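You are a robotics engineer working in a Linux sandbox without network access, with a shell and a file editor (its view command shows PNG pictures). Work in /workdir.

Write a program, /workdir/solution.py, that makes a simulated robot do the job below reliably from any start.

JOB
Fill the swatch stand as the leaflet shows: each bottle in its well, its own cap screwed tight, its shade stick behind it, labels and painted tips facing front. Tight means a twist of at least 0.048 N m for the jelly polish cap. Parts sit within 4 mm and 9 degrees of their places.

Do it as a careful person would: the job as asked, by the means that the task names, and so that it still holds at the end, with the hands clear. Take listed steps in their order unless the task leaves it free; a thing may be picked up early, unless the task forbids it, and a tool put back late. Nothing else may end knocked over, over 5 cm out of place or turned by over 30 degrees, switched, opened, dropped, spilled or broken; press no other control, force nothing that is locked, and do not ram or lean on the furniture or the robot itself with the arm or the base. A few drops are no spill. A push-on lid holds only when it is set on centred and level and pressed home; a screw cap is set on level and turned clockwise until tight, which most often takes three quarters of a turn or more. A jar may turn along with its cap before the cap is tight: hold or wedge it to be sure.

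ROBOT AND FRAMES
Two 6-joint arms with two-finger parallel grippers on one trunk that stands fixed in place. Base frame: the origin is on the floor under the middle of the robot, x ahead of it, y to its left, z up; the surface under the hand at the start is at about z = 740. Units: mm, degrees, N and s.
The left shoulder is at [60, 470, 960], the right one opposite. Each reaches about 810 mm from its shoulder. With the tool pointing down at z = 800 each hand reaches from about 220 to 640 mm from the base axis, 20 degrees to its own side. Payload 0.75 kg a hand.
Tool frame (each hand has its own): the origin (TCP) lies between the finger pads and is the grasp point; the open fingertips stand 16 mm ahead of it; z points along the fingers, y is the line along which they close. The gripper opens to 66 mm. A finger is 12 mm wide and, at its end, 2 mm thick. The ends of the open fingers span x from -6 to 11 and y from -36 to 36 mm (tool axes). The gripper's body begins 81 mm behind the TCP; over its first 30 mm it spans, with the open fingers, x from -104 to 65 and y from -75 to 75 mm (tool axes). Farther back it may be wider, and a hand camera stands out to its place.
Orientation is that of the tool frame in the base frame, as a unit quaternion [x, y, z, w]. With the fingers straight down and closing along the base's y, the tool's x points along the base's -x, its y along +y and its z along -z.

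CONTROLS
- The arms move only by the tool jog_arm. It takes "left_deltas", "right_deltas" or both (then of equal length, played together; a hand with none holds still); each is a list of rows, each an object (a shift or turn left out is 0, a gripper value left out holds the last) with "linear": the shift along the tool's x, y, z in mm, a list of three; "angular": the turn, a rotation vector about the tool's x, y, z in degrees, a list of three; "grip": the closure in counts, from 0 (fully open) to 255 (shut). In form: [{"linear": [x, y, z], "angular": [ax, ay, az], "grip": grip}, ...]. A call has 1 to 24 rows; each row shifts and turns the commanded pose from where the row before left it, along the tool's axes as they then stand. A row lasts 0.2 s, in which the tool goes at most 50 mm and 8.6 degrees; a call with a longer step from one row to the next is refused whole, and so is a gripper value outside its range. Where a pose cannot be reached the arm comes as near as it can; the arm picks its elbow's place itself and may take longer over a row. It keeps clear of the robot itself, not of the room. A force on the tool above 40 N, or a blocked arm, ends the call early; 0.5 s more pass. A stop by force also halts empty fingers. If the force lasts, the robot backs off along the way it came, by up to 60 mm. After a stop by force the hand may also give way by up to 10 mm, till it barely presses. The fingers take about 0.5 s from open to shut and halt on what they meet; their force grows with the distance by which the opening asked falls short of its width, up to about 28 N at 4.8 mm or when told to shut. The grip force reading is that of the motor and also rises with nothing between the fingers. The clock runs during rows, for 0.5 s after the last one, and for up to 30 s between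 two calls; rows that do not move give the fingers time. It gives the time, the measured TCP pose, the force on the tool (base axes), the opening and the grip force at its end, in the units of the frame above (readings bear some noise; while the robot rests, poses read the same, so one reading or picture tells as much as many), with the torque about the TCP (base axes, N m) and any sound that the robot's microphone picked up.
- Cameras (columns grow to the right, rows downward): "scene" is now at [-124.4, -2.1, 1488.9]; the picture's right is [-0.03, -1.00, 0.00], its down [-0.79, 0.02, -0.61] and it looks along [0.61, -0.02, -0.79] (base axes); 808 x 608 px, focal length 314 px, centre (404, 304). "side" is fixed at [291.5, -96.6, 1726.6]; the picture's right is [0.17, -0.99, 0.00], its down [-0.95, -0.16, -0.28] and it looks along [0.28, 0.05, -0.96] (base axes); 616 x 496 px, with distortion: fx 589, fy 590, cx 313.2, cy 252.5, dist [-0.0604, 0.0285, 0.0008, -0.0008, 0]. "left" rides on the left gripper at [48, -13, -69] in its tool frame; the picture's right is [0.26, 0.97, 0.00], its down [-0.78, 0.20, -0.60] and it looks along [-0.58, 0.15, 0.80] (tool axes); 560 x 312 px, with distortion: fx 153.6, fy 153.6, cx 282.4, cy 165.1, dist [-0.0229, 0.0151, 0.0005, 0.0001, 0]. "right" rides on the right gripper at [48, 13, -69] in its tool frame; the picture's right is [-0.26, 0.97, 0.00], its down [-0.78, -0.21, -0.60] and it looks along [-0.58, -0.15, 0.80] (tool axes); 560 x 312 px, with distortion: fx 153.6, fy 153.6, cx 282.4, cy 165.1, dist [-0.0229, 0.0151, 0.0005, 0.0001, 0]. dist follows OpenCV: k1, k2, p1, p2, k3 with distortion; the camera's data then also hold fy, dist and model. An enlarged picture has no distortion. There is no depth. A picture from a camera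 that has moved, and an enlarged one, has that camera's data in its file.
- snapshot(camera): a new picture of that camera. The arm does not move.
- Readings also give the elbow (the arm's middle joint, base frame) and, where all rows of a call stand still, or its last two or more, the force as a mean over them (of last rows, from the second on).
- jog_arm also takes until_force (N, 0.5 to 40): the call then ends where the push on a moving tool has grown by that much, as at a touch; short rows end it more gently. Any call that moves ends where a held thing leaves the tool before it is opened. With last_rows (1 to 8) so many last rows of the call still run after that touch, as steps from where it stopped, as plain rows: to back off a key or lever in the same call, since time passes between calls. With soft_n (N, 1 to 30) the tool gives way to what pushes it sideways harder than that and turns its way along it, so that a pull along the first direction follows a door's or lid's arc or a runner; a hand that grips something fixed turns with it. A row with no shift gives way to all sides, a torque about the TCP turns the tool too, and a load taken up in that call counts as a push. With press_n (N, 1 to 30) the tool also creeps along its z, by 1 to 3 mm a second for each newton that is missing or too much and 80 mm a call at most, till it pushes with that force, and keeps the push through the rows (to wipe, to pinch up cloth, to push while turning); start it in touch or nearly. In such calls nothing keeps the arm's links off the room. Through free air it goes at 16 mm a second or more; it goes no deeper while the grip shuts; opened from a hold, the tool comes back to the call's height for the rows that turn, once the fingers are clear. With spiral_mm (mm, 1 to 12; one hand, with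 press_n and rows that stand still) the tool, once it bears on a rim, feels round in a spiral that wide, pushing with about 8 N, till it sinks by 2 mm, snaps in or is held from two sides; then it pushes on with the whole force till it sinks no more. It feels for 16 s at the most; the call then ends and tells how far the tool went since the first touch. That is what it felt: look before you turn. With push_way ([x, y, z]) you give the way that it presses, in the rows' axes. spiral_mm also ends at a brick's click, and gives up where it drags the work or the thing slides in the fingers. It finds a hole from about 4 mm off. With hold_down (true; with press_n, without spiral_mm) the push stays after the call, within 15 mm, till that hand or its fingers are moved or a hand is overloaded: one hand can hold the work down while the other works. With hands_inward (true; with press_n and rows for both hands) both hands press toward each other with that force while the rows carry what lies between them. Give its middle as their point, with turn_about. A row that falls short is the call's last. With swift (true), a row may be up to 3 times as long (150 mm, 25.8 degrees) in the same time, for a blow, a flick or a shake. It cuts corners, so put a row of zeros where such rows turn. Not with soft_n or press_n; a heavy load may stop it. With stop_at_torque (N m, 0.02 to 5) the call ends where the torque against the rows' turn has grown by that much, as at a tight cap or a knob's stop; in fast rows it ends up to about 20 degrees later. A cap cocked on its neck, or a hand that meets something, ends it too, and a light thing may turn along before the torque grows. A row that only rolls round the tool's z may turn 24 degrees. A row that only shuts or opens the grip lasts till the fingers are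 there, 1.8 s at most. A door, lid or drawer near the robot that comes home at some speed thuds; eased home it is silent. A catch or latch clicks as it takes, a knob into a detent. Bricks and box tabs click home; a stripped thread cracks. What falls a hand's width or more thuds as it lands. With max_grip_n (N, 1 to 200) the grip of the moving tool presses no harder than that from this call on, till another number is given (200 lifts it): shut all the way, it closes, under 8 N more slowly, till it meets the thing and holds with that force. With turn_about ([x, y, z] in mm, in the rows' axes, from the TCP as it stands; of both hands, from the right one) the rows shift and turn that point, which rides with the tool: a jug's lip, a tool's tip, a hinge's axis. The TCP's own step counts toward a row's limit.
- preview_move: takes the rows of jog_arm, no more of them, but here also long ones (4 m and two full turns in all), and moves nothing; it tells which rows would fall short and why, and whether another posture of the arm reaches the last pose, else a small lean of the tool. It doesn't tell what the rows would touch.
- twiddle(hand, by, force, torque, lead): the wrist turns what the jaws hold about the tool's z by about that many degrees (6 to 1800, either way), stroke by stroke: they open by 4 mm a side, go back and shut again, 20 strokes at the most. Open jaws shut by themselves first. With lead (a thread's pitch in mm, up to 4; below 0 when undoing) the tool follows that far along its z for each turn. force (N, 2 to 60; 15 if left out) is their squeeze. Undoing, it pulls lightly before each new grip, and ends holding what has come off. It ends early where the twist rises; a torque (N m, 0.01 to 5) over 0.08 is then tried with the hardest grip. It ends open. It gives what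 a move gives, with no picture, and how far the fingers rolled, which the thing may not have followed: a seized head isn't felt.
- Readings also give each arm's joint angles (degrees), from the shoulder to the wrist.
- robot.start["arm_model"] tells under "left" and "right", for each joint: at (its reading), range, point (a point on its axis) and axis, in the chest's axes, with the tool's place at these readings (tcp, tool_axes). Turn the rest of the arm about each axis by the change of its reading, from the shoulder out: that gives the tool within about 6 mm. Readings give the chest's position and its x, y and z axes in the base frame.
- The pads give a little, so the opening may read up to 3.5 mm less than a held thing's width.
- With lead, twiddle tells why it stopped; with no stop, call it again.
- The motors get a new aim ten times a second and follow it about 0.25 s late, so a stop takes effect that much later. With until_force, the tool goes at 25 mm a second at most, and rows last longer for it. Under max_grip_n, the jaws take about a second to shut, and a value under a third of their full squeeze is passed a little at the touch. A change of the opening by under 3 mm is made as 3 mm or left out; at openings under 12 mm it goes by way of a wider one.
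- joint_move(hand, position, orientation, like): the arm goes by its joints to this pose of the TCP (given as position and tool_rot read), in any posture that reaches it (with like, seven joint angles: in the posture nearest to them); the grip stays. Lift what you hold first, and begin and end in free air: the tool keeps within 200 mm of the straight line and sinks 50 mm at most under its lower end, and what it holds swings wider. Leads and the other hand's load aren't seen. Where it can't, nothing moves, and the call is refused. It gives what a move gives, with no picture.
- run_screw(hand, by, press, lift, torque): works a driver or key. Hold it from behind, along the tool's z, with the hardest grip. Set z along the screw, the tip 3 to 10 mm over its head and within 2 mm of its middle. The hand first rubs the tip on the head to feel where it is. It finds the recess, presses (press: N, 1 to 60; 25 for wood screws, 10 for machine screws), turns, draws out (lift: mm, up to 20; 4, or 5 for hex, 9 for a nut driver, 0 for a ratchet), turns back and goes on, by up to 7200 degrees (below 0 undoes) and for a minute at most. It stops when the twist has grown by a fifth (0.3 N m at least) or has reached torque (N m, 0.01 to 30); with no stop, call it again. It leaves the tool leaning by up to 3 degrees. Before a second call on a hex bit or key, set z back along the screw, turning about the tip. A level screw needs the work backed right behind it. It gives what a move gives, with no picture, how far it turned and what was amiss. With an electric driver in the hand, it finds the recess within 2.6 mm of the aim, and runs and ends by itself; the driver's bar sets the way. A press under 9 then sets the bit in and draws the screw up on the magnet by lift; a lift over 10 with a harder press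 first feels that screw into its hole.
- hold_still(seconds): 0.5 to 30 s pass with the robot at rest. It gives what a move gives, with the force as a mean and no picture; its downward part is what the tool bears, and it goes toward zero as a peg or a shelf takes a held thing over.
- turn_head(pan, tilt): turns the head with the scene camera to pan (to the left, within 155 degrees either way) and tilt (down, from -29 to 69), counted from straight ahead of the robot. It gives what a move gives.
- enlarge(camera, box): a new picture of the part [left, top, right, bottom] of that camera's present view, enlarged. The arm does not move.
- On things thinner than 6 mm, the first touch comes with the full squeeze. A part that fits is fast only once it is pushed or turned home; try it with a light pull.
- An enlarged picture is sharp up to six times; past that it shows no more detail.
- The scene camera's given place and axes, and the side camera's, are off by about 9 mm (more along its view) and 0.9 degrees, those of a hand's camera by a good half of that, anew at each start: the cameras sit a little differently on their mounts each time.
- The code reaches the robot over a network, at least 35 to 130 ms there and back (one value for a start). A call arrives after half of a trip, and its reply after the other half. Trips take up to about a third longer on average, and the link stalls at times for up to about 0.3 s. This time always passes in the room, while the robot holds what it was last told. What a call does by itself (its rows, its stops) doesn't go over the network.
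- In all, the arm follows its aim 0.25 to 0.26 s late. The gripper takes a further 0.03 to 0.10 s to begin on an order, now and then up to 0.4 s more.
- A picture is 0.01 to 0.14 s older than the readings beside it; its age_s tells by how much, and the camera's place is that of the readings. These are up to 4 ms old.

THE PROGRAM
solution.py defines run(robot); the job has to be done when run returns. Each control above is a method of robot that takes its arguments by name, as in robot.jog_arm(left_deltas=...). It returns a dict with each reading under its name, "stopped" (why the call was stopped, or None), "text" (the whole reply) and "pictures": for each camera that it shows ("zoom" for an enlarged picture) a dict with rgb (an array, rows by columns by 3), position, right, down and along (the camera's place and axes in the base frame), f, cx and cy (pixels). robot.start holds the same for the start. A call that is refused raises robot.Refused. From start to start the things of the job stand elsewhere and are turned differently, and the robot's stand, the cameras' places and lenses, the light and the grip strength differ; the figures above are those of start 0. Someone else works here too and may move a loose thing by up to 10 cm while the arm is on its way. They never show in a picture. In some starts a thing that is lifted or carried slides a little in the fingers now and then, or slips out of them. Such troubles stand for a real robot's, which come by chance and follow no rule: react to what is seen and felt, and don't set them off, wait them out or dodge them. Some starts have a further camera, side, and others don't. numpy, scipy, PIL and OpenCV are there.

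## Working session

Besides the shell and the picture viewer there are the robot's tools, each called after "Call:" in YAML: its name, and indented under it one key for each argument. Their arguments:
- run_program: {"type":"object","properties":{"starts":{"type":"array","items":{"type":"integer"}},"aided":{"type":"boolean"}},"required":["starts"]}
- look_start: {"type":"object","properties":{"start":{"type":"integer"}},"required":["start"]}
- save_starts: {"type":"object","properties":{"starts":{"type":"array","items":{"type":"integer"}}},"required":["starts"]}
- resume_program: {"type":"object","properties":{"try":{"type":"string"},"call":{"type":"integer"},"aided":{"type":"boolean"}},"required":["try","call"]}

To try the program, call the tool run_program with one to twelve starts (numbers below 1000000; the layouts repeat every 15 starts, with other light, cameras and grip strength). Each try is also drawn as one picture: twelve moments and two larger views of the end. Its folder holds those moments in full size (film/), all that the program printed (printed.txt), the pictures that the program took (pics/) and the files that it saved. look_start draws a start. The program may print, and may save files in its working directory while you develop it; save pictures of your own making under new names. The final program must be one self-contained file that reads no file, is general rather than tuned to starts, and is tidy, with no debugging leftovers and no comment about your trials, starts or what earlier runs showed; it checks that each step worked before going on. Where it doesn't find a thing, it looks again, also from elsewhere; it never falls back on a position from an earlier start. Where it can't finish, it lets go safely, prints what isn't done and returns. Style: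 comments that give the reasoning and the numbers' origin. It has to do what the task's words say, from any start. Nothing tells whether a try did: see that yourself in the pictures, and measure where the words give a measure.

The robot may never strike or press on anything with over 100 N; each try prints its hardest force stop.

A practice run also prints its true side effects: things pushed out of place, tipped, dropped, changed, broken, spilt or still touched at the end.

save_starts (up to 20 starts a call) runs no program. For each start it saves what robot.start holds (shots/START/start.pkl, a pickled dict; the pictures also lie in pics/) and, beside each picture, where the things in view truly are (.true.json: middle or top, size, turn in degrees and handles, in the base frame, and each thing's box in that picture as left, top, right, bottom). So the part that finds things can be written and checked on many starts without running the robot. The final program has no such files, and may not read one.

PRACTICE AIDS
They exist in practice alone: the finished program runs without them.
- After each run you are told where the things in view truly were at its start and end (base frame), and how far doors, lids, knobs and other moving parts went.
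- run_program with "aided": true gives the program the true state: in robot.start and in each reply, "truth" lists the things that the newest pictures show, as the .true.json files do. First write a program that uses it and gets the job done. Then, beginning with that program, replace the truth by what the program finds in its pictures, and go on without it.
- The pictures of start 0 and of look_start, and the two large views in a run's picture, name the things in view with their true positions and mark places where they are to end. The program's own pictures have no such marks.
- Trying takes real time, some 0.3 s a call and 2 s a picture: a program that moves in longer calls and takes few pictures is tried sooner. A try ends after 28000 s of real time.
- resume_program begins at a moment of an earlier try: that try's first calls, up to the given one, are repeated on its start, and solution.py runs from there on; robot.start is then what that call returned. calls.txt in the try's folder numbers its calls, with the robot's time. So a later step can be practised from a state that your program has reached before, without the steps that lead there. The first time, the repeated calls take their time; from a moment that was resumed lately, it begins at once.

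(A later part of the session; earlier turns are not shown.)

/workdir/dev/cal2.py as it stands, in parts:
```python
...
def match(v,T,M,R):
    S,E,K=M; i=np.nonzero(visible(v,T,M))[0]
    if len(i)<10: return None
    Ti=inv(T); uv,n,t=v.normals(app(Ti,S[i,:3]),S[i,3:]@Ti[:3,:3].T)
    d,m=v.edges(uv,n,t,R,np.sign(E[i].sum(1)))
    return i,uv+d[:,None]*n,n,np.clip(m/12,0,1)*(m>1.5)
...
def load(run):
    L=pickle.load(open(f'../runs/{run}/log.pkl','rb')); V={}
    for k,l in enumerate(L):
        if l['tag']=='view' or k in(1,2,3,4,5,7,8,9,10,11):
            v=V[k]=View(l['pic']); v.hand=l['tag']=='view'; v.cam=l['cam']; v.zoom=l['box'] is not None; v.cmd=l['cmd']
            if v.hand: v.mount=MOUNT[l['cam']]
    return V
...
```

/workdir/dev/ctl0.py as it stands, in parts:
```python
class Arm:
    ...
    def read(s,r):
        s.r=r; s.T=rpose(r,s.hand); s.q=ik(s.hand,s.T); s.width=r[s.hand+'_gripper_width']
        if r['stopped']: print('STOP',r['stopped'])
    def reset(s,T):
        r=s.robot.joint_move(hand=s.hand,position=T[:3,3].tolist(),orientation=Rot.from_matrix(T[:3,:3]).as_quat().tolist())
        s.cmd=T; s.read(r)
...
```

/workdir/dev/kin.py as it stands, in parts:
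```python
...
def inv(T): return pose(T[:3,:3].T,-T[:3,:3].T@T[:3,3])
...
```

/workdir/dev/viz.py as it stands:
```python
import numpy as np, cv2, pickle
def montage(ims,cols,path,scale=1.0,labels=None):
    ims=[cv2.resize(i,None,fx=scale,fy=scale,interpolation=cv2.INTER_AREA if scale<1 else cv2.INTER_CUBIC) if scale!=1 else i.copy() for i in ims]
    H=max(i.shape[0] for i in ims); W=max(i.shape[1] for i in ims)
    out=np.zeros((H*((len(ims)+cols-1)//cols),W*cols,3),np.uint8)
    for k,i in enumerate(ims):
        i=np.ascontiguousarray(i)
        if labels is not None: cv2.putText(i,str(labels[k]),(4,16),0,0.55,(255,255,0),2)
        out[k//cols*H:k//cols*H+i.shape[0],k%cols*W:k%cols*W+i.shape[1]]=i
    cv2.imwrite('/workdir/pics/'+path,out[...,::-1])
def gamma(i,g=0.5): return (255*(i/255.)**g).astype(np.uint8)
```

View /workdir/pics/a.png

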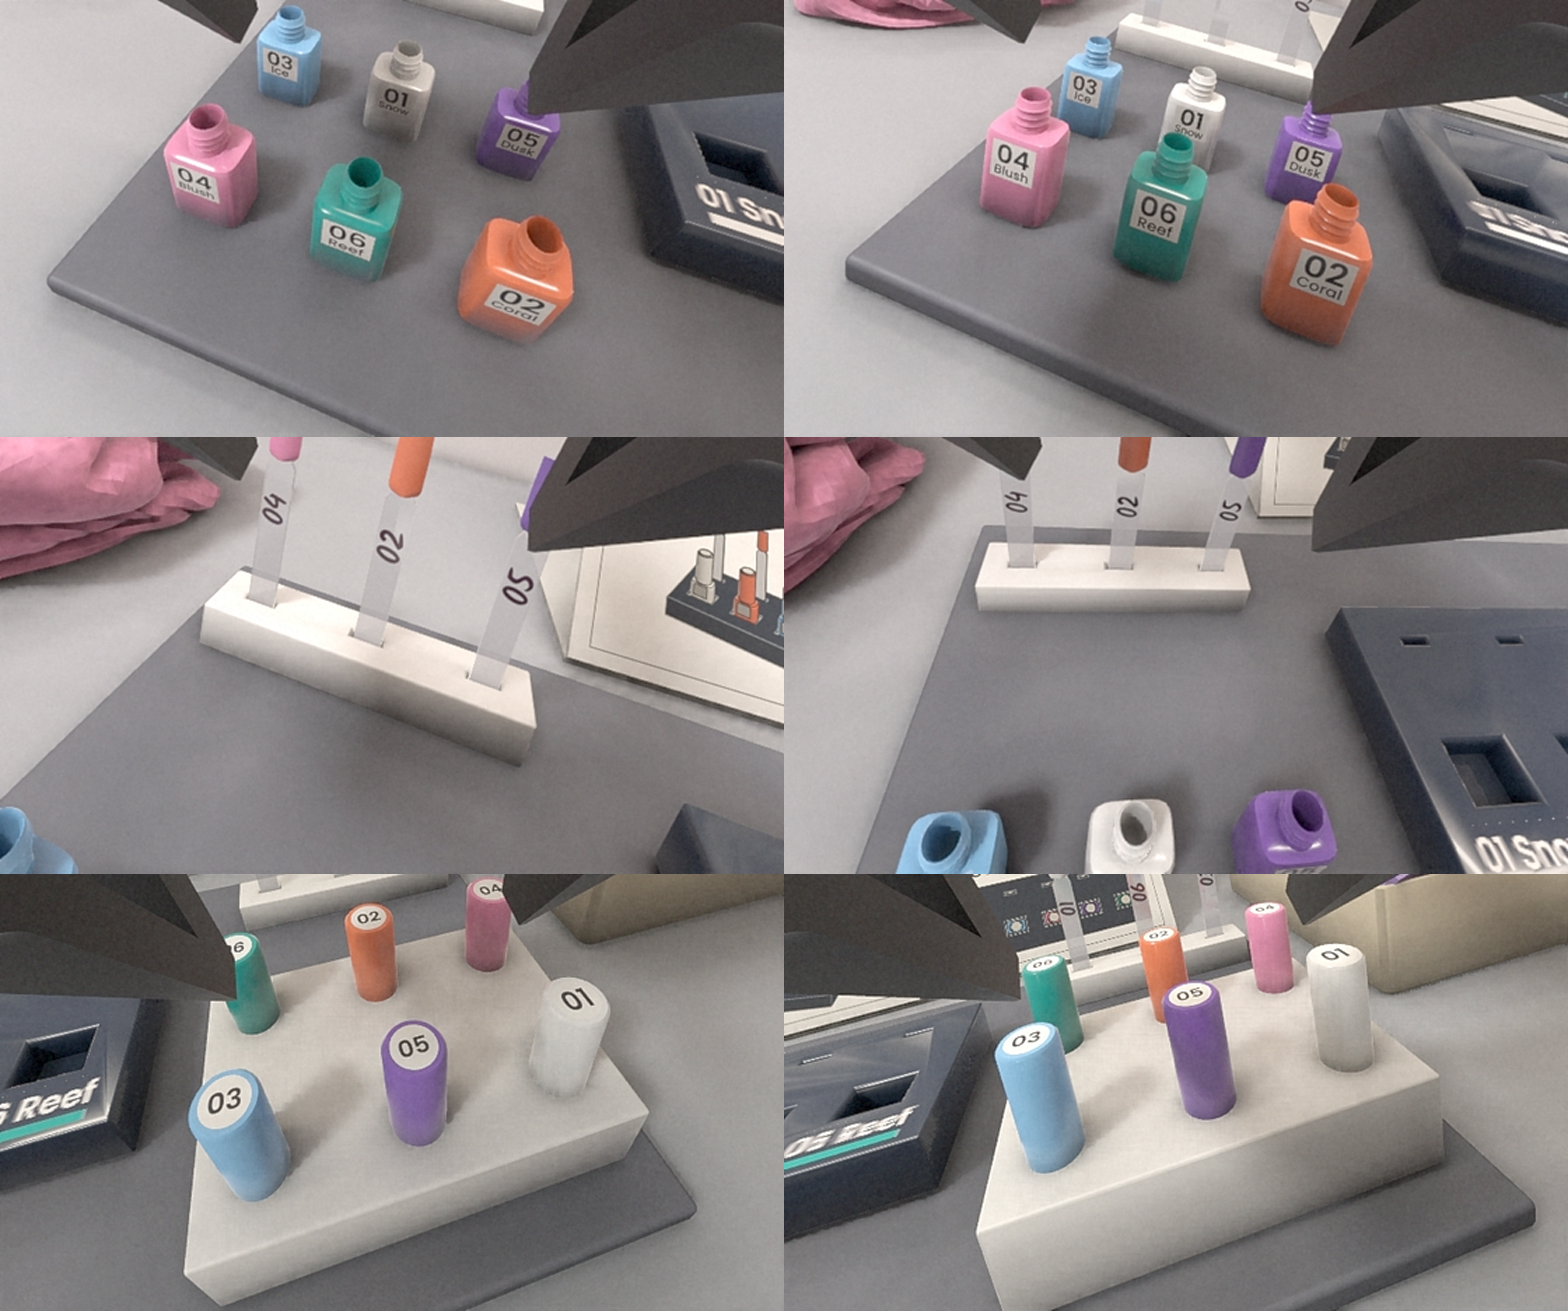

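```bash
mkdir -p /workdir/src; cd /workdir/src; cat > a_geom.py <<'EOF'
import math

import cv2
import numpy as np
from scipy.ndimage import gaussian_filter1d
from scipy.spatial import ConvexHull
from scipy.spatial.transform import Rotation

# --------------------------------------------------------------------------------------
# Poses: 4 x 4 matrices, in mm and degrees
# --------------------------------------------------------------------------------------
X, Y, Z = np.eye(3)
RAD = math.pi / 180


def turn(vector):
    """The rotation matrix of a rotation vector."""
    return cv2.Rodrigues(np.asarray(vector, float) * RAD)[0]


def turn_of(matrix):
    """The rotation vector of a rotation matrix (or of a pose)."""
    return Rotation.from_matrix(matrix[:3, :3]).as_rotvec() / RAD


def pose(rotation=np.eye(3), position=(0, 0, 0)):
    result = np.eye(4)
    result[:3, :3], result[:3, 3] = rotation, position
    return result


def shift(vector):
    return pose(position=vector)


def inverse(frame):
    return pose(frame[:3, :3].T, -frame[:3, :3].T @ frame[:3, 3])


def apply(frame, points):
    return np.asarray(points) @ frame[:3, :3].T + frame[:3, 3]


def unit(vectors):
    return vectors / (np.linalg.norm(vectors, axis=-1, keepdims=True) + 1e-12)


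def motion(twist, pivot):
    """The motion that turns about pivot by twist[:3] and then shifts by twist[3:]."""
    rotation = turn(twist[:3])
    return pose(rotation, pivot + twist[3:] - rotation @ pivot)


def twist_between(start, end, point=(0, 0, 0)):
    """Turn from one pose to another, and the shift of a point that rides with them."""
    return np.r_[turn_of(end @ inverse(start)), apply(end, point) - apply(start, point)]


def between(start, end, share):
    return motion(share * twist_between(start, end), start[:3, 3]) @ start


def repivot(old, new):
    """The matrix that turns a small twist about one pivot into the same twist about another."""
    result = np.eye(6)
    result[3:, :3] = np.cross(np.eye(3), new - old).T * RAD
    return result


def spread(turns, shifts, axes=np.eye(3)):
    """The covariance of a twist, from standard deviations about and along the given axes."""
    both = np.kron(np.eye(2), axes)
    return both @ np.diag(np.r_[turns * np.ones(3), shifts * np.ones(3)] ** 2) @ both.T


def hand_pose(position, yaw=0, tilt=0):
    """Fingers down, swung forward by tilt, then turned about the vertical by yaw."""
    return pose(turn(yaw * Z) @ turn((180 - tilt) * Y), position)


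# --------------------------------------------------------------------------------------
# Shapes: everything is made of convex solids
# --------------------------------------------------------------------------------------
class Solid:
    """A convex solid, with its planes and with marks along its edges.

    step is the way in which the colour changes from the solid to what lies beside it in a
    picture (zero where that isn't known).
    """

    def __init__(self, corners, step=(0, 0, 0), spacing=1.5):
        self.corners = np.array(corners, float)
        self.step = unit(np.array(step, float))
        hull = ConvexHull(self.corners)
        self.planes = np.unique(hull.equations.round(4), axis=0)
        self.middle = (self.corners.min(0) + self.corners.max(0)) / 2
        self.radius = np.linalg.norm(self.corners - self.middle, axis=1).max()
        marks, left_over = [], spacing / 2
        for face, others in enumerate(hull.neighbors):
            for k, other in enumerate(others):
                normals = hull.equations[[face, other], :3]
                if other > face and normals[0] @ normals[1] < 0.9999:
                    a, b = self.corners[np.delete(hull.simplices[face], k)]
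                    length = np.linalg.norm(b - a)
                    marks += [[a + (b - a) * s / length, (b - a) / length, *normals]
                              for s in np.arange(left_over, length, spacing)]
                    left_over = (left_over - length) % spacing
        self.marks = np.array(marks)    # point, direction and the two faces' normals

    def outline(self, eye):
        """The marks that lie on the outline as seen from eye: point, direction, outward."""
        facing = ((self.marks[:, :1] - eye) * self.marks[:, 2:]).sum(2)
        marks = self.marks[facing[:, 0] * facing[:, 1] < 0]
        return np.stack([marks[:, 0], marks[:, 1], unit(marks[:, 2] + marks[:, 3]),
                         np.tile(self.step, (len(marks), 1))], 1)

    def distance(self, points):
        """How far the points lie outside (never more than the true distance)."""
        return (points @ self.planes[:, :3].T + self.planes[:, 3]).max(-1)

    def hides(self, eye, points, reach=1.0):
        """Whether the sight lines to the points, lengthened by reach, cut the solid."""
        near = self.planes[:, :3] @ eye + self.planes[:, 3] + 0.1
        rate = (points - eye) @ self.planes[:, :3].T
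        rate[abs(rate) < 1e-9] = 1e-9
        crossing = -near / rate
        return (np.where(rate < 0, crossing, 0).max(1).clip(0)
                < np.where(rate > 0, crossing, reach).min(1).clip(None, reach))


def box(xs, ys, zs, **more):
    return Solid([(x, y, z) for x in xs for y in ys for z in zs], **more)


def ring(radius, z, sides=24):
    angles = np.arange(sides) * 2 * math.pi / sides
    return np.c_[radius * np.cos(angles), radius * np.sin(angles), np.full(sides, z)]


def rounded(half_x, half_y, radius, z):
    """The corners of a level rectangle with rounded corners."""
    angles = np.linspace(0, math.pi / 2, 4)
    return np.array([(sx * (half_x - radius + radius * math.cos(a)),
                      sy * (half_y - radius + radius * math.sin(a)), z)
                     for sx in (1, -1) for sy in (1, -1) for a in angles])
EOF
cat > b_model.py <<'EOF'


# --------------------------------------------------------------------------------------
# The kit, measured in enlarged pictures. All work is done in the kit's frame: its origin is
# the middle of the row of wells on the stand's top, x points to the back, y to the left.
# --------------------------------------------------------------------------------------
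NAMES = ('01 Snow', '02 Coral', '03 Ice', '04 Blush', '05 Dusk', '06 Reef')
COLOURS = np.array([(235, 232, 228), (225, 100, 45), (115, 170, 220),
                    (220, 115, 160), (115, 60, 175), (25, 140, 120)], float)
LIGHTER, DARKER = np.ones(3), -np.ones(3)
MAT_Z, TABLE_Z, RACK_Z = -24.0, -32.0, 5.7
WELLS = [np.array([0, 46 * (2.5 - i), 0]) for i in range(6)]
SLOTS = [well + 44.7 * X for well in WELLS]
TABLE = box((-400, 400), (-900, 900), (TABLE_Z - 50, TABLE_Z), spacing=500)
MAT = box((-95, 124.7), (-309.7, 309.7), (TABLE_Z, MAT_Z), step=LIGHTER, spacing=6)
STAND = box((-30.4, 60.85), (-141.8, 141.8), (MAT_Z, 0), spacing=4)
RACK = box((-78, 7.9), (-298.2, -172.4), (MAT_Z, RACK_Z), step=DARKER, spacing=4)
HOLDERS = [box((74.8, 96.6), (s * 178.4, s * 298), (MAT_Z, -5.2), step=DARKER, spacing=4)
           for s in (1, -1)]
FURNITURE = [TABLE, MAT, STAND, RACK] + HOLDERS


def patch(middle, half_x, half_y, step, spacing):
    """A flat rectangle on the stand's top."""
    return box(middle[0] + np.array([-half_x, half_x]), middle[1] + np.array([-half_y, half_y]),
               (0, 0.02), step=step, spacing=spacing)


BARS = [patch(well - 26.2 * X, 1.75, 18.95, (50, 60, 80) - colour, 3)
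        for well, colour in zip(WELLS, COLOURS)]
LANDMARKS = (FURNITURE[1:] + BARS + [patch(well, 8.7, 11.75, LIGHTER, 3) for well in WELLS]
             + [patch(slot, 1.65, 5.75, LIGHTER, 2.5) for slot in SLOTS])


def shape_of(kind, shade):
    """The solids of a part. Its z runs up its axis and its front faces -x."""
    colour = COLOURS[shade]
    # Beside a coloured part all is more or less grey, beside a white one darker.
    step = colour.mean() - colour if shade else DARKER
    d = DIMS
    if kind == 'bottle':        # origin under its foot
        return [Solid(np.vstack([rounded(d['bx'] - i, d['by'] - i, d['br'] - i * .7, z) for i, z in
                                 ((d['bi'], 0), (0, d['bi']), (0, d['bh'] - d['bs']), (d['bs']*.3, d['bh'] - d['bs']*.3), (d['bs'], d['bh']))]), step),
                Solid(np.vstack([ring(d['nr'], d['bh']), ring(d['nr'], d['nh'])]), step)]
    if kind == 'cap':           # origin in the middle of its rim
        return [Solid(np.vstack([ring(d['c0'], 0), ring(d['c1'], d['ch'] - d['cs']), ring(d['c1'] - d['cs'], d['ch'])]), step),
                Solid(np.vstack([ring(1.5, 0, 8), ring(1.5, -24, 8)]), step)]
    return [box((-d['st'], d['st']), (-d['sw'], d['sw']), (0, d['sh'])),
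            box((-d['tt']-d['tx'], d['tt']-d['tx']), (-d['tw'], d['tw']), (d['sh'], d['th']), step=step)]


DIMS = dict(bx=8, by=11, br=3.5, bi=.8, bh=30, bs=2, nr=5.3, nh=40, c0=8.5, c1=7.8, ch=35, cs=.8, st=.8, sw=5, sh=72, tt=1.5, tx=0, tw=5.5, th=100)
EOF
cat > c_vision.py <<'EOF'


# --------------------------------------------------------------------------------------
# Seeing: the outlines of the solids are laid onto the edges in a picture
# --------------------------------------------------------------------------------------
def camera_pose(picture):
    u, _, v = np.linalg.svd(np.array([picture['right'], picture['down'], picture['along']]).T)
    return pose(u @ v, picture['position'])


class View:
    """An enlarged picture (these have no distortion) and its camera's pose."""

    def __init__(self, picture, frame=None):
        self.image = picture['rgb'].astype(np.float32)
        self.size = np.array(self.image.shape[1::-1])
        self.focal = picture['f']
        self.centre = np.array([picture['cx'], picture['cy']]) - 0.5    # pixel middles
        self.pose = camera_pose(picture) if frame is None else frame

    def project(self, points):
        """Pixels and depths of points."""
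        local = (points - self.pose[:3, 3]) @ self.pose[:3, :3]
        depth = np.maximum(local[..., 2], 1e-3)
        return self.centre + self.focal * local[..., :2] / depth[..., None], depth

    def shows(self, points, border=4):
        pixels, depth = self.project(points)
        return ((pixels > border) & (pixels < self.size - 1 - border)).all(-1) & (depth > 20)

    def on_level(self, pixels, z):
        """The points at height z that these pixels show."""
        flat = (pixels - self.centre) / self.focal
        rays = np.concatenate([flat, np.ones_like(flat[..., :1])], -1) @ self.pose[:3, :3].T
        return self.pose[:3, 3] + rays * (z - self.pose[2, 3]) / rays[..., 2:]

    def sample(self, pixels, image=None):
        image = self.image if image is None else image
        grid = pixels.reshape(len(pixels), -1, 2).astype(np.float32)
        values = cv2.remap(image, grid, None, cv2.INTER_LINEAR, borderMode=cv2.BORDER_REPLICATE)
        return values.reshape(pixels.shape[:-1] + image.shape[2:])

    def normals(self, marks):
        """Pixels of outline marks, and the outward unit normals there."""
        pixels = self.project(marks[:, 0])[0]
        along = unit(self.project(marks[:, 0] + 0.05 * marks[:, 1])[0] - pixels)
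        outward = self.project(marks[:, 0] + 0.05 * marks[:, 2])[0] - pixels
        normals = along[:, ::-1] * (1, -1)
        return pixels, normals * np.sign((normals * outward).sum(1, keepdims=True))

    def edges(self, marks, radius):
        """For each mark the nearest fitting edge within radius pixels: pixel, normal, weight."""
        pixels, normals = self.normals(marks)
        across = np.arange(-radius - 3, radius + 3.1, 0.5)
        lines = pixels[:, None] + across[:, None] * normals[:, None]
        aside = 1.5 * normals[:, None, ::-1] * (1, -1)
        profile = sum(self.sample(lines + k * aside) for k in (-1, 0, 1)) / 3
        slope = 2 * gaussian_filter1d(profile, 1.6, axis=1, order=1)
        strength = np.linalg.norm(slope, axis=2)
        step = marks[:, 3:]
        fitting = (slope * step).sum(2) >= 0.25 * strength * np.linalg.norm(step, axis=2)
        peaks = (strength >= np.roll(strength, 1, 1)) & (strength > np.roll(strength, -1, 1))
        merit = (np.sqrt(strength) * np.exp(-0.5 * (across / radius) ** 2)
                 * (peaks & fitting & (abs(across) <= radius)))
        best, rows = merit.argmax(1).clip(1, len(across) - 2), np.arange(len(marks))
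        before, peak, after = (strength[rows, best + k] for k in (-1, 0, 1))
        vertex = (0.5 * (before - after) / np.minimum(before - 2 * peak + after, -1e-6)).clip(-1, 1)
        # The grain makes slopes of about one grey level a pixel; ten are a clear edge.
        weights = ((peak - 1.5) / 10).clip(0, 1) * (merit.max(1) > 0)
        return pixels + (across[best] + vertex / 2)[:, None] * normals, normals, weights

    def evidence(self, marks, points, blur):
        """How well the marks lie on edges (0 to 1), for many sets of their points."""
        smooth = cv2.GaussianBlur(self.image, (0, 0), blur)
        slopes = [cv2.Sobel(smooth, -1, *order) * (blur / 8) for order in ((1, 0), (0, 1))]
        scale = np.sqrt((slopes[0] ** 2 + slopes[1] ** 2).sum(2, keepdims=True) + 9)
        normals, step = self.normals(marks)[1].astype(np.float32), marks[:, 3].astype(np.float32)
        pixels = self.project(points)[0]
        slope = sum(self.sample(pixels, s / scale) * normals[:, k:k + 1] for k, s in enumerate(slopes))
        fit = np.where(step.any(1), (slope * step).sum(2).clip(0) ** 2, 0.6 * (slope ** 2).sum(2))
        return fit * ((pixels > 0) & (pixels < self.size)).all(-1)


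def moved(frame, marks):
    """Outline marks after a motion."""
    result = marks.copy()
    result[:, :3] = marks[:, :3] @ frame[:3, :3].T
    result[:, 0] += frame[:3, 3]
    return result


def hidden(eye, points, screens):
    """Which points are hidden from eye by any of the (solid, pose) pairs."""
    result = np.zeros(len(points), bool)
    rays = unit(points - eye)
    for solid, frame in screens:
        near = np.linalg.norm(np.cross(rays, apply(frame, solid.middle) - eye), axis=1) < solid.radius
        if near.any():
            back = inverse(frame)
            result[near] |= solid.hides(apply(back, eye), apply(back, points[near]))
    return result


def visible_marks(view, solids, frame, screens, alike=False):
    """The outline marks that a view shows of solids at a pose. Between solids that are alike
    in colour there is no edge."""
    eye = apply(inverse(frame), view.pose[:3, 3])
    marks = [solid.outline(eye) for solid in solids]
    if alike:
        marks = [m[~np.any([other.hides(eye, m[:, 0], 9) for other in solids], 0)] for m in marks]
    marks = moved(frame, np.concatenate(marks))
    marks = marks[view.shows(marks[:, 0])]
    return marks[~hidden(view.pose[:3, 3], marks[:, 0], screens)]


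def pixel_rates(view, points, normals, pivot):
    """How fast points move along the normals in the picture as a twist about pivot grows."""
    pixels, depth = view.project(points)
    outward = ((pixels - view.centre) * normals).sum(1)
    rates = np.c_[view.focal * normals, -outward] / depth[:, None] @ view.pose[:3, :3].T
    return np.c_[np.cross(points - pivot, rates) * RAD, rates]


def rough_twist(sights, pivot, doubt):
    """Find the twist that lays marks on edges by drawing many and breeding from the best."""
    random = np.random.default_rng(0)
    sights = [(view, marks[random.permutation(len(marks))[:200]]) for view, marks in sights]
    rates = [pixel_rates(view, marks[:, 0], view.normals(marks)[1], pivot) for view, marks in sights]
    stiffness, best, scatter = np.linalg.inv(doubt), np.zeros((1, 6)), doubt
    for stage in range(7):
        widths = [math.sqrt(np.median((rate @ scatter * rate).sum(1))) for rate in rates]
        if max(widths) < 1.5:
            break
        count = int(np.clip(150 * max(widths), 400, 800 if stage else 3000))
        twists = best[random.integers(len(best), size=count)]
        twists[len(best):] += random.multivariate_normal(
            np.zeros(6), scatter / (4 if stage else 1), count - len(best))
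        turns = Rotation.from_rotvec(-twists[:, :3] * RAD).as_matrix()
        fits = [view.evidence(marks, (marks[:, 0] - pivot) @ turns + pivot + twists[:, None, 3:],
                              np.clip(width / 3, 1, 7))
                for (view, marks), width in zip(sights, widths)]
        merit = 100 * np.hstack(fits).mean(1) - 0.5 * (twists @ stiffness * twists).sum(1)
        best = twists[np.argsort(-merit)[:30]]
        scatter = np.cov(best.T) + doubt / 2000
    return best[0]


def align(sights_at, pivot, doubt):
    """Move a model onto the edges in one or more views.

    sights_at(motion) lists (view, visible marks) of the model after that motion; doubt is the
    covariance of its twist about pivot. Gives the twist, its new covariance and the share of
    the marks that then lie on edges.
    """
    def sights(twist):
        return [(v, m) for v, m in sights_at(motion(twist, pivot)) if len(m) >= 6]

    first, stiffness = sights(np.zeros(6)), np.linalg.inv(doubt)
    if not first:
        return np.zeros(6), doubt, 0.0
    twist = rough_twist(first, pivot, doubt)
    for radius in (5, 3, 2):
        back = inverse(motion(twist, pivot))
        matches = [(v, apply(back, m[:, 0]), *v.edges(m, radius)) for v, m in sights(twist)]
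        if not matches:
            return np.zeros(6), doubt, 0.0
        clarity = np.concatenate([match[4] for match in matches])
        for _ in range(4):
            rates, misses = [], []
            for view, points, found, normals, _ in matches:
                points = apply(motion(twist, pivot), points)
                rates.append(pixel_rates(view, points, normals, pivot + twist[3:]))
                misses.append(((found - view.project(points)[0]) * normals).sum(1))
            rates, misses = np.vstack(rates), np.concatenate(misses)
            # Cauchy weights shut out false edges; neighbouring marks share their errors, so
            # each counts as good to one pixel only.
            weights = clarity / (1 + (4 * misses / radius) ** 2)
            covariance = np.linalg.inv(rates.T * weights @ rates + stiffness)
            twist = twist + covariance @ (rates.T @ (weights * misses) - stiffness @ twist)
    return twist, covariance, float(np.mean((clarity > 0.1) & (abs(misses) < 1.2)))
EOF
cd ../dev; cat > lib.py <<'EOF'
import glob,pickle,sys,time
for _f in sorted(glob.glob('/workdir/src/[a-y]_*.py')): exec(compile(open(_f).read(),_f,'exec'))
from viz import *
np.set_printoptions(precision=2,suppress=True,linewidth=200)
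def draw(im,view,marks,col=(0,255,0),sc=1):
    for u in view.project(marks[:,0] if marks.ndim==3 else marks)[0]:
        if np.all(abs(u)<5000): cv2.circle(im,tuple(np.round(((u+.5)*sc-.5)*16).astype(int)),10,col,-1,cv2.LINE_AA,4)
    return im
def rgb(v,g=.7): return gamma(v.image,g)
EOF
cat > dims.py <<'EOF'
from lib import *
from scipy.optimize import least_squares
C=pickle.load(open('cal2.pkl','rb'))
W=shift([532.7,-48,771.7]); I=np.eye(4)
spots={'bottle':[(523,187),(473,142),(523,232),(473,232),(523,142),(473,187)],'cap':[(473,-328),(523,-283),(473,-238),(523,-328),(473,-283),(523,-238)],'stick':[(616,-243),(616,190),(616,-329),(616,233),(616,147),(616,-286)]}
z0={'bottle':MAT_Z,'cap':RACK_Z,'stick':-22}
views=[]
for run in ('005_start2','005_start17'):
    L=pickle.load(open(f'../runs/{run}/log.pkl','rb'))
    for k,r in C[run].items():
        if L[k]['box'] is None or r['s']<.5: continue
        v=View(L[k]['pic'],r['T']); v.cam=L[k]['cam']; v.k=k; scr=[(s,I) for s in FURNITURE]; t=time.time()
        def sights(M):
            P=v.pose; v.pose=inverse(M)@P; m=visible_marks(v,LANDMARKS,I,scr); v.pose=P; return [(v,moved(M,m))]
        piv=v.pose[:3,3]+v.pose[:3,2]*(150 if v.cam in('left','right') else 950)
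        x,c,q=align(sights,piv,spread(.3,1.)); v.pose=inverse(motion(x,piv))@v.pose
        print(k,v.cam,x,'%.2f %.2f s'%(q,time.time()-t))
        if q>.4: views.append(v)
pickle.dump([(v.image.astype(np.uint8),v.focal,v.centre,v.pose,v.cam) for v in views],open('views.pkl','wb'))
EOF
python dims.py | awk 'NR%3==0'
```

```text
3 scene [-0.27  0.34 -0.18 -1.48 -0.1   0.84] 0.91 0.09 s
7 side [ 0.02  0.67  0.03 -0.27  0.07 -1.55] 0.78 0.04 s
10 side [ 0.19 -0.14  0.04 -1.07 -0.41 -1.61] 0.64 0.06 s
38 left [ 0.09 -0.55 -0.54  0.72 -0.7  -0.47] 0.46 0.05 s
44 left [-0.31 -0.63 -0.32 -0.68  0.09 -0.03] 0.69 0.06 s
50 left [-0.01 -0.39 -0.04  1.84  0.01 -2.32] 0.71 0.06 s
56 left [ 0.02  0.19 -0.04 -1.2  -0.94 -0.07] 0.42 0.05 s
62 left [-0.26 -0.37 -0.26  2.17 -1.01 -2.58] 0.78 0.06 s
68 right [ 0.3   0.07  0.14  0.12  0.17 -1.35] 0.59 0.06 s
74 right [ 0.09 -0.58  0.07 -1.02 -0.01  0.23] 0.67 0.06 s
80 right [-0.05 -0.98  0.02 -1.66 -0.43  0.52] 0.74 0.06 s
86 right [ 0.21 -0.28  0.23 -3.87  0.53  0.52] 0.89 0.05 s
92 right [-0.1  -0.65 -0.11 -1.02  0.34  0.2 ] 0.76 0.06 s
3 scene [-0.29  0.27 -0.21 -0.44  0.08 -0.51] 0.92 0.09 s
7 side [ 0.05  0.75  0.06  0.31  0.02 -2.38] 0.84 0.04 s
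10 side [-0.    0.75  0.05 -0.34  0.37 -0.35] 0.79 0.07 s
38 left [ 0.26 -0.38 -0.22  1.   -0.71 -1.06] 0.49 0.05 s
44 left [-0.22 -0.28 -0.28 -0.61  0.07 -0.26] 0.77 0.06 s
50 left [-0.21  0.06 -0.11 -0.11  2.42 -0.68] 0.55 0.06 s
56 left [-0.05  0.11 -0.04 -0.78 -0.05 -0.87] 0.43 0.05 s
62 left [ 0.08  0.09  0.24  1.72 -0.47 -1.58] 0.79 0.06 s
68 right [-0.12 -0.11 -0.03  0.    0.46 -1.36] 0.56 0.06 s
74 right [ 0.04 -0.62  0.03 -0.84  0.07  0.16] 0.74 0.06 s
80 right [ 0.39  0.17  0.43  0.04  0.19 -1.01] 0.61 0.06 s
86 right [ 0.25 -0.05  0.15 -0.69  0.93 -1.66] 0.61 0.05 s
92 right [-0.12 -0.69 -0.09 -0.73  0.24  0.12] 0.80 0.06 s
```

```bash
cd /workdir/dev; cat > dims2.py <<'EOF'
from lib import *
from scipy.optimize import least_squares
I=np.eye(4)
spots={'bottle':[(523,187),(473,142),(523,232),(473,232),(523,142),(473,187)],'cap':[(473,-328),(523,-283),(473,-238),(523,-328),(473,-283),(523,-238)],'stick':[(616,-243),(616,190),(616,-329),(616,233),(616,147),(616,-286)]}
V=[]
for im,f,c,P,cam in pickle.load(open('views.pkl','rb')):
    v=View(dict(rgb=im,f=f,cx=c[0]+.5,cy=c[1]+.5),P); v.cam=cam; V.append(v)
DIMS.update(ox=532.7,oy=-48,zb=-24,zc=5.7,lean=0,sx=0)
def place(k,i):
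    d=DIMS; x,y=spots[k][i]
    return pose(turn(Y*d['lean']*(k=='stick')),[x-d['ox']+(k=='stick')*d['sx'],y-d['oy'],{'bottle':d['zb'],'cap':d['zc'],'stick':-22}[k]])
keys=[k for k in DIMS if k not in('tx',)]
class Fake:
    def __init__(s,c,*a,**k): s.corners=np.array(c,float)
for it,R in enumerate((6,4,3,2,2)):
    T=[(k,i,shape_of(k,i),place(k,i)) for k in spots for i in range(6)]
    scr=[(s,I) for s in FURNITURE]+[(s,P) for k,i,S,P in T for s in S if k!='stick']
    ms=[]
    for v in V:
        if it>1:
            def sights(M):
                P0=v.pose; v.pose=inverse(M)@P0; m=np.concatenate([visible_marks(v,LANDMARKS,I,scr)]+[visible_marks(v,S,P,scr,True) for k,i,S,P in T if k!='stick']); v.pose=P0; return [(v,moved(M,m))]
            piv=v.pose[:3,3]+v.pose[:3,2]*(150 if v.cam in('left','right') else 950)
            x,c,q=align(sights,piv,spread(.15,.5)); v.pose=inverse(motion(x,piv))@v.pose
        for k,i,S,P in T:
            for j,s in enumerate(S):
                eye=apply(inverse(P),v.pose[:3,3]); m=s.outline(eye)
                m=m[~S[1-j].hides(eye,m[:,0],9)] if k!='stick' else m
                m=moved(P,m); m=m[v.shows(m[:,0])]; m=m[~hidden(v.pose[:3,3],m[:,0],scr)]
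                if len(m)<8: continue
                f,n,w=v.edges(m,R); ok=w>.2
                if ok.sum()>5: ms.append((v,k,i,j,f[ok],w[ok]))
    real=Solid
    def res(z):
        global Solid
        import lib
        DIMS.update(zip(keys,z)); lib.Solid=Fake; S={k:shape_of(k,1) for k in spots}; lib.Solid=real; r=[]
        for v,k,i,j,f,w in ms:
            H=cv2.convexHull(v.project(apply(place(k,i),S[k][j].corners))[0].astype(np.float32),returnPoints=False)[:,0]
            H=v.project(apply(place(k,i),S[k][j].corners))[0][H]; e=unit(np.roll(H,-1,0)-H); n=e[:,::-1]*(1,-1)
            r.append((f@n.T-(H*n).sum(1)).max(1)*w)
        return np.r_[np.concatenate(r),(z-z0)*.3]
    z0=np.array([DIMS[k] for k in keys],float)
    r=least_squares(res,z0,loss='cauchy',f_scale=R/5,max_nfev=6,diff_step=None,jac=lambda z:(lambda r0:np.array([(res(z+.02*e)-r0)/.02 for e in np.eye(len(z))]).T)(res(z)))
    DIMS.update(zip(keys,r.x)); print(R,len(r.fun),'%.2f'%np.median(abs(r.fun)),{k:round(float(DIMS[k]),2) for k in keys},flush=True)
ims=[]
T=[(k,i,shape_of(k,i),place(k,i)) for k in spots for i in range(6)]
for v in [V[k] for k in (1,4,11,18,23,24)]:
    im=rgb(v)
    for k,i,S,P in T: draw(im,v,visible_marks(v,S,P,scr,k!='stick'),(255,0,0) if i==5 else (0,255,0))
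    ims.append(im[:420,:700] if v.cam=='scene' else cv2.resize(im,None,fx=1.3,fy=1.3))
montage(ims,2,'a.png')
EOF
time python dims2.py
```

```text
6 23553 0.74 {'bx': 7.67, 'by': 11.06, 'br': 3.62, 'bi': 0.71, 'bh': 29.95, 'bs': 2.57, 'nr': 5.01, 'nh': 38.87, 'c0': 7.87, 'c1': 8.15, 'ch': 34.03, 'cs': 1.01, 'st': 0.82, 'sw': 5.14, 'sh': 73.88, 'tt': -0.61, 'tw': 5.42, 'th': 99.81, 'ox': 533.42, 'oy': -48.09, 'zb': -23.19, 'zc': 6.79, 'lean': -1.87, 'sx': 1.88}
4 22378 0.66 {'bx': 7.82, 'by': 11.02, 'br': 3.84, 'bi': -0.13, 'bh': 29.06, 'bs': 2.65, 'nr': 4.92, 'nh': 38.14, 'c0': 7.82, 'c1': 8.17, 'ch': 33.22, 'cs': 0.34, 'st': 0.84, 'sw': 5.16, 'sh': 74.78, 'tt': -0.38, 'tw': 5.51, 'th': 99.68, 'ox': 533.49, 'oy': -48.11, 'zb': -22.27, 'zc': 6.68, 'lean': -1.94, 'sx': 1.99}
3 21939 0.37 {'bx': 7.86, 'by': 11.1, 'br': 3.89, 'bi': -0.06, 'bh': 28.89, 'bs': 2.53, 'nr': 5.07, 'nh': 37.94, 'c0': 7.8, 'c1': 8.21, 'ch': 33.6, 'cs': 0.33, 'st': 0.84, 'sw': 5.18, 'sh': 75.06, 'tt': -0.41, 'tw': 5.47, 'th': 99.7, 'ox': 533.49, 'oy': -48.07, 'zb': -22.24, 'zc': 6.21, 'lean': -2.24, 'sx': 2.16}
2 20932 0.31 {'bx': 7.88, 'by': 11.13, 'br': 3.94, 'bi': -0.05, 'bh': 28.86, 'bs': 2.58, 'nr': 5.15, 'nh': 37.88, 'c0': 7.79, 'c1': 8.24, 'ch': 34.04, 'cs': 0.52, 'st': 0.85, 'sw': 5.2, 'sh': 75.17, 'tt': -0.53, 'tw': 5.42, 'th': 99.82, 'ox': 533.49, 'oy': -48.05, 'zb': -22.19, 'zc': 5.91, 'lean': -2.3, 'sx': 2.2}
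2 21050 0.30 {'bx': 7.89, 'by': 11.12, 'br': 3.91, 'bi': -0.06, 'bh': 28.84, 'bs': 2.57, 'nr': 5.15, 'nh': 37.83, 'c0': 7.78, 'c1': 8.24, 'ch': 34.16, 'cs': 0.54, 'st': 0.86, 'sw': 5.19, 'sh': 75.14, 'tt': -0.37, 'tw': 5.5, 'th': 100.07, 'ox': 533.48, 'oy': -48.04, 'zb': -22.15, 'zc': 5.82, 'lean': -2.3, 'sx': 2.2}
real	1m25.367s
user	1m28.674s
sys	0m0.652s
```

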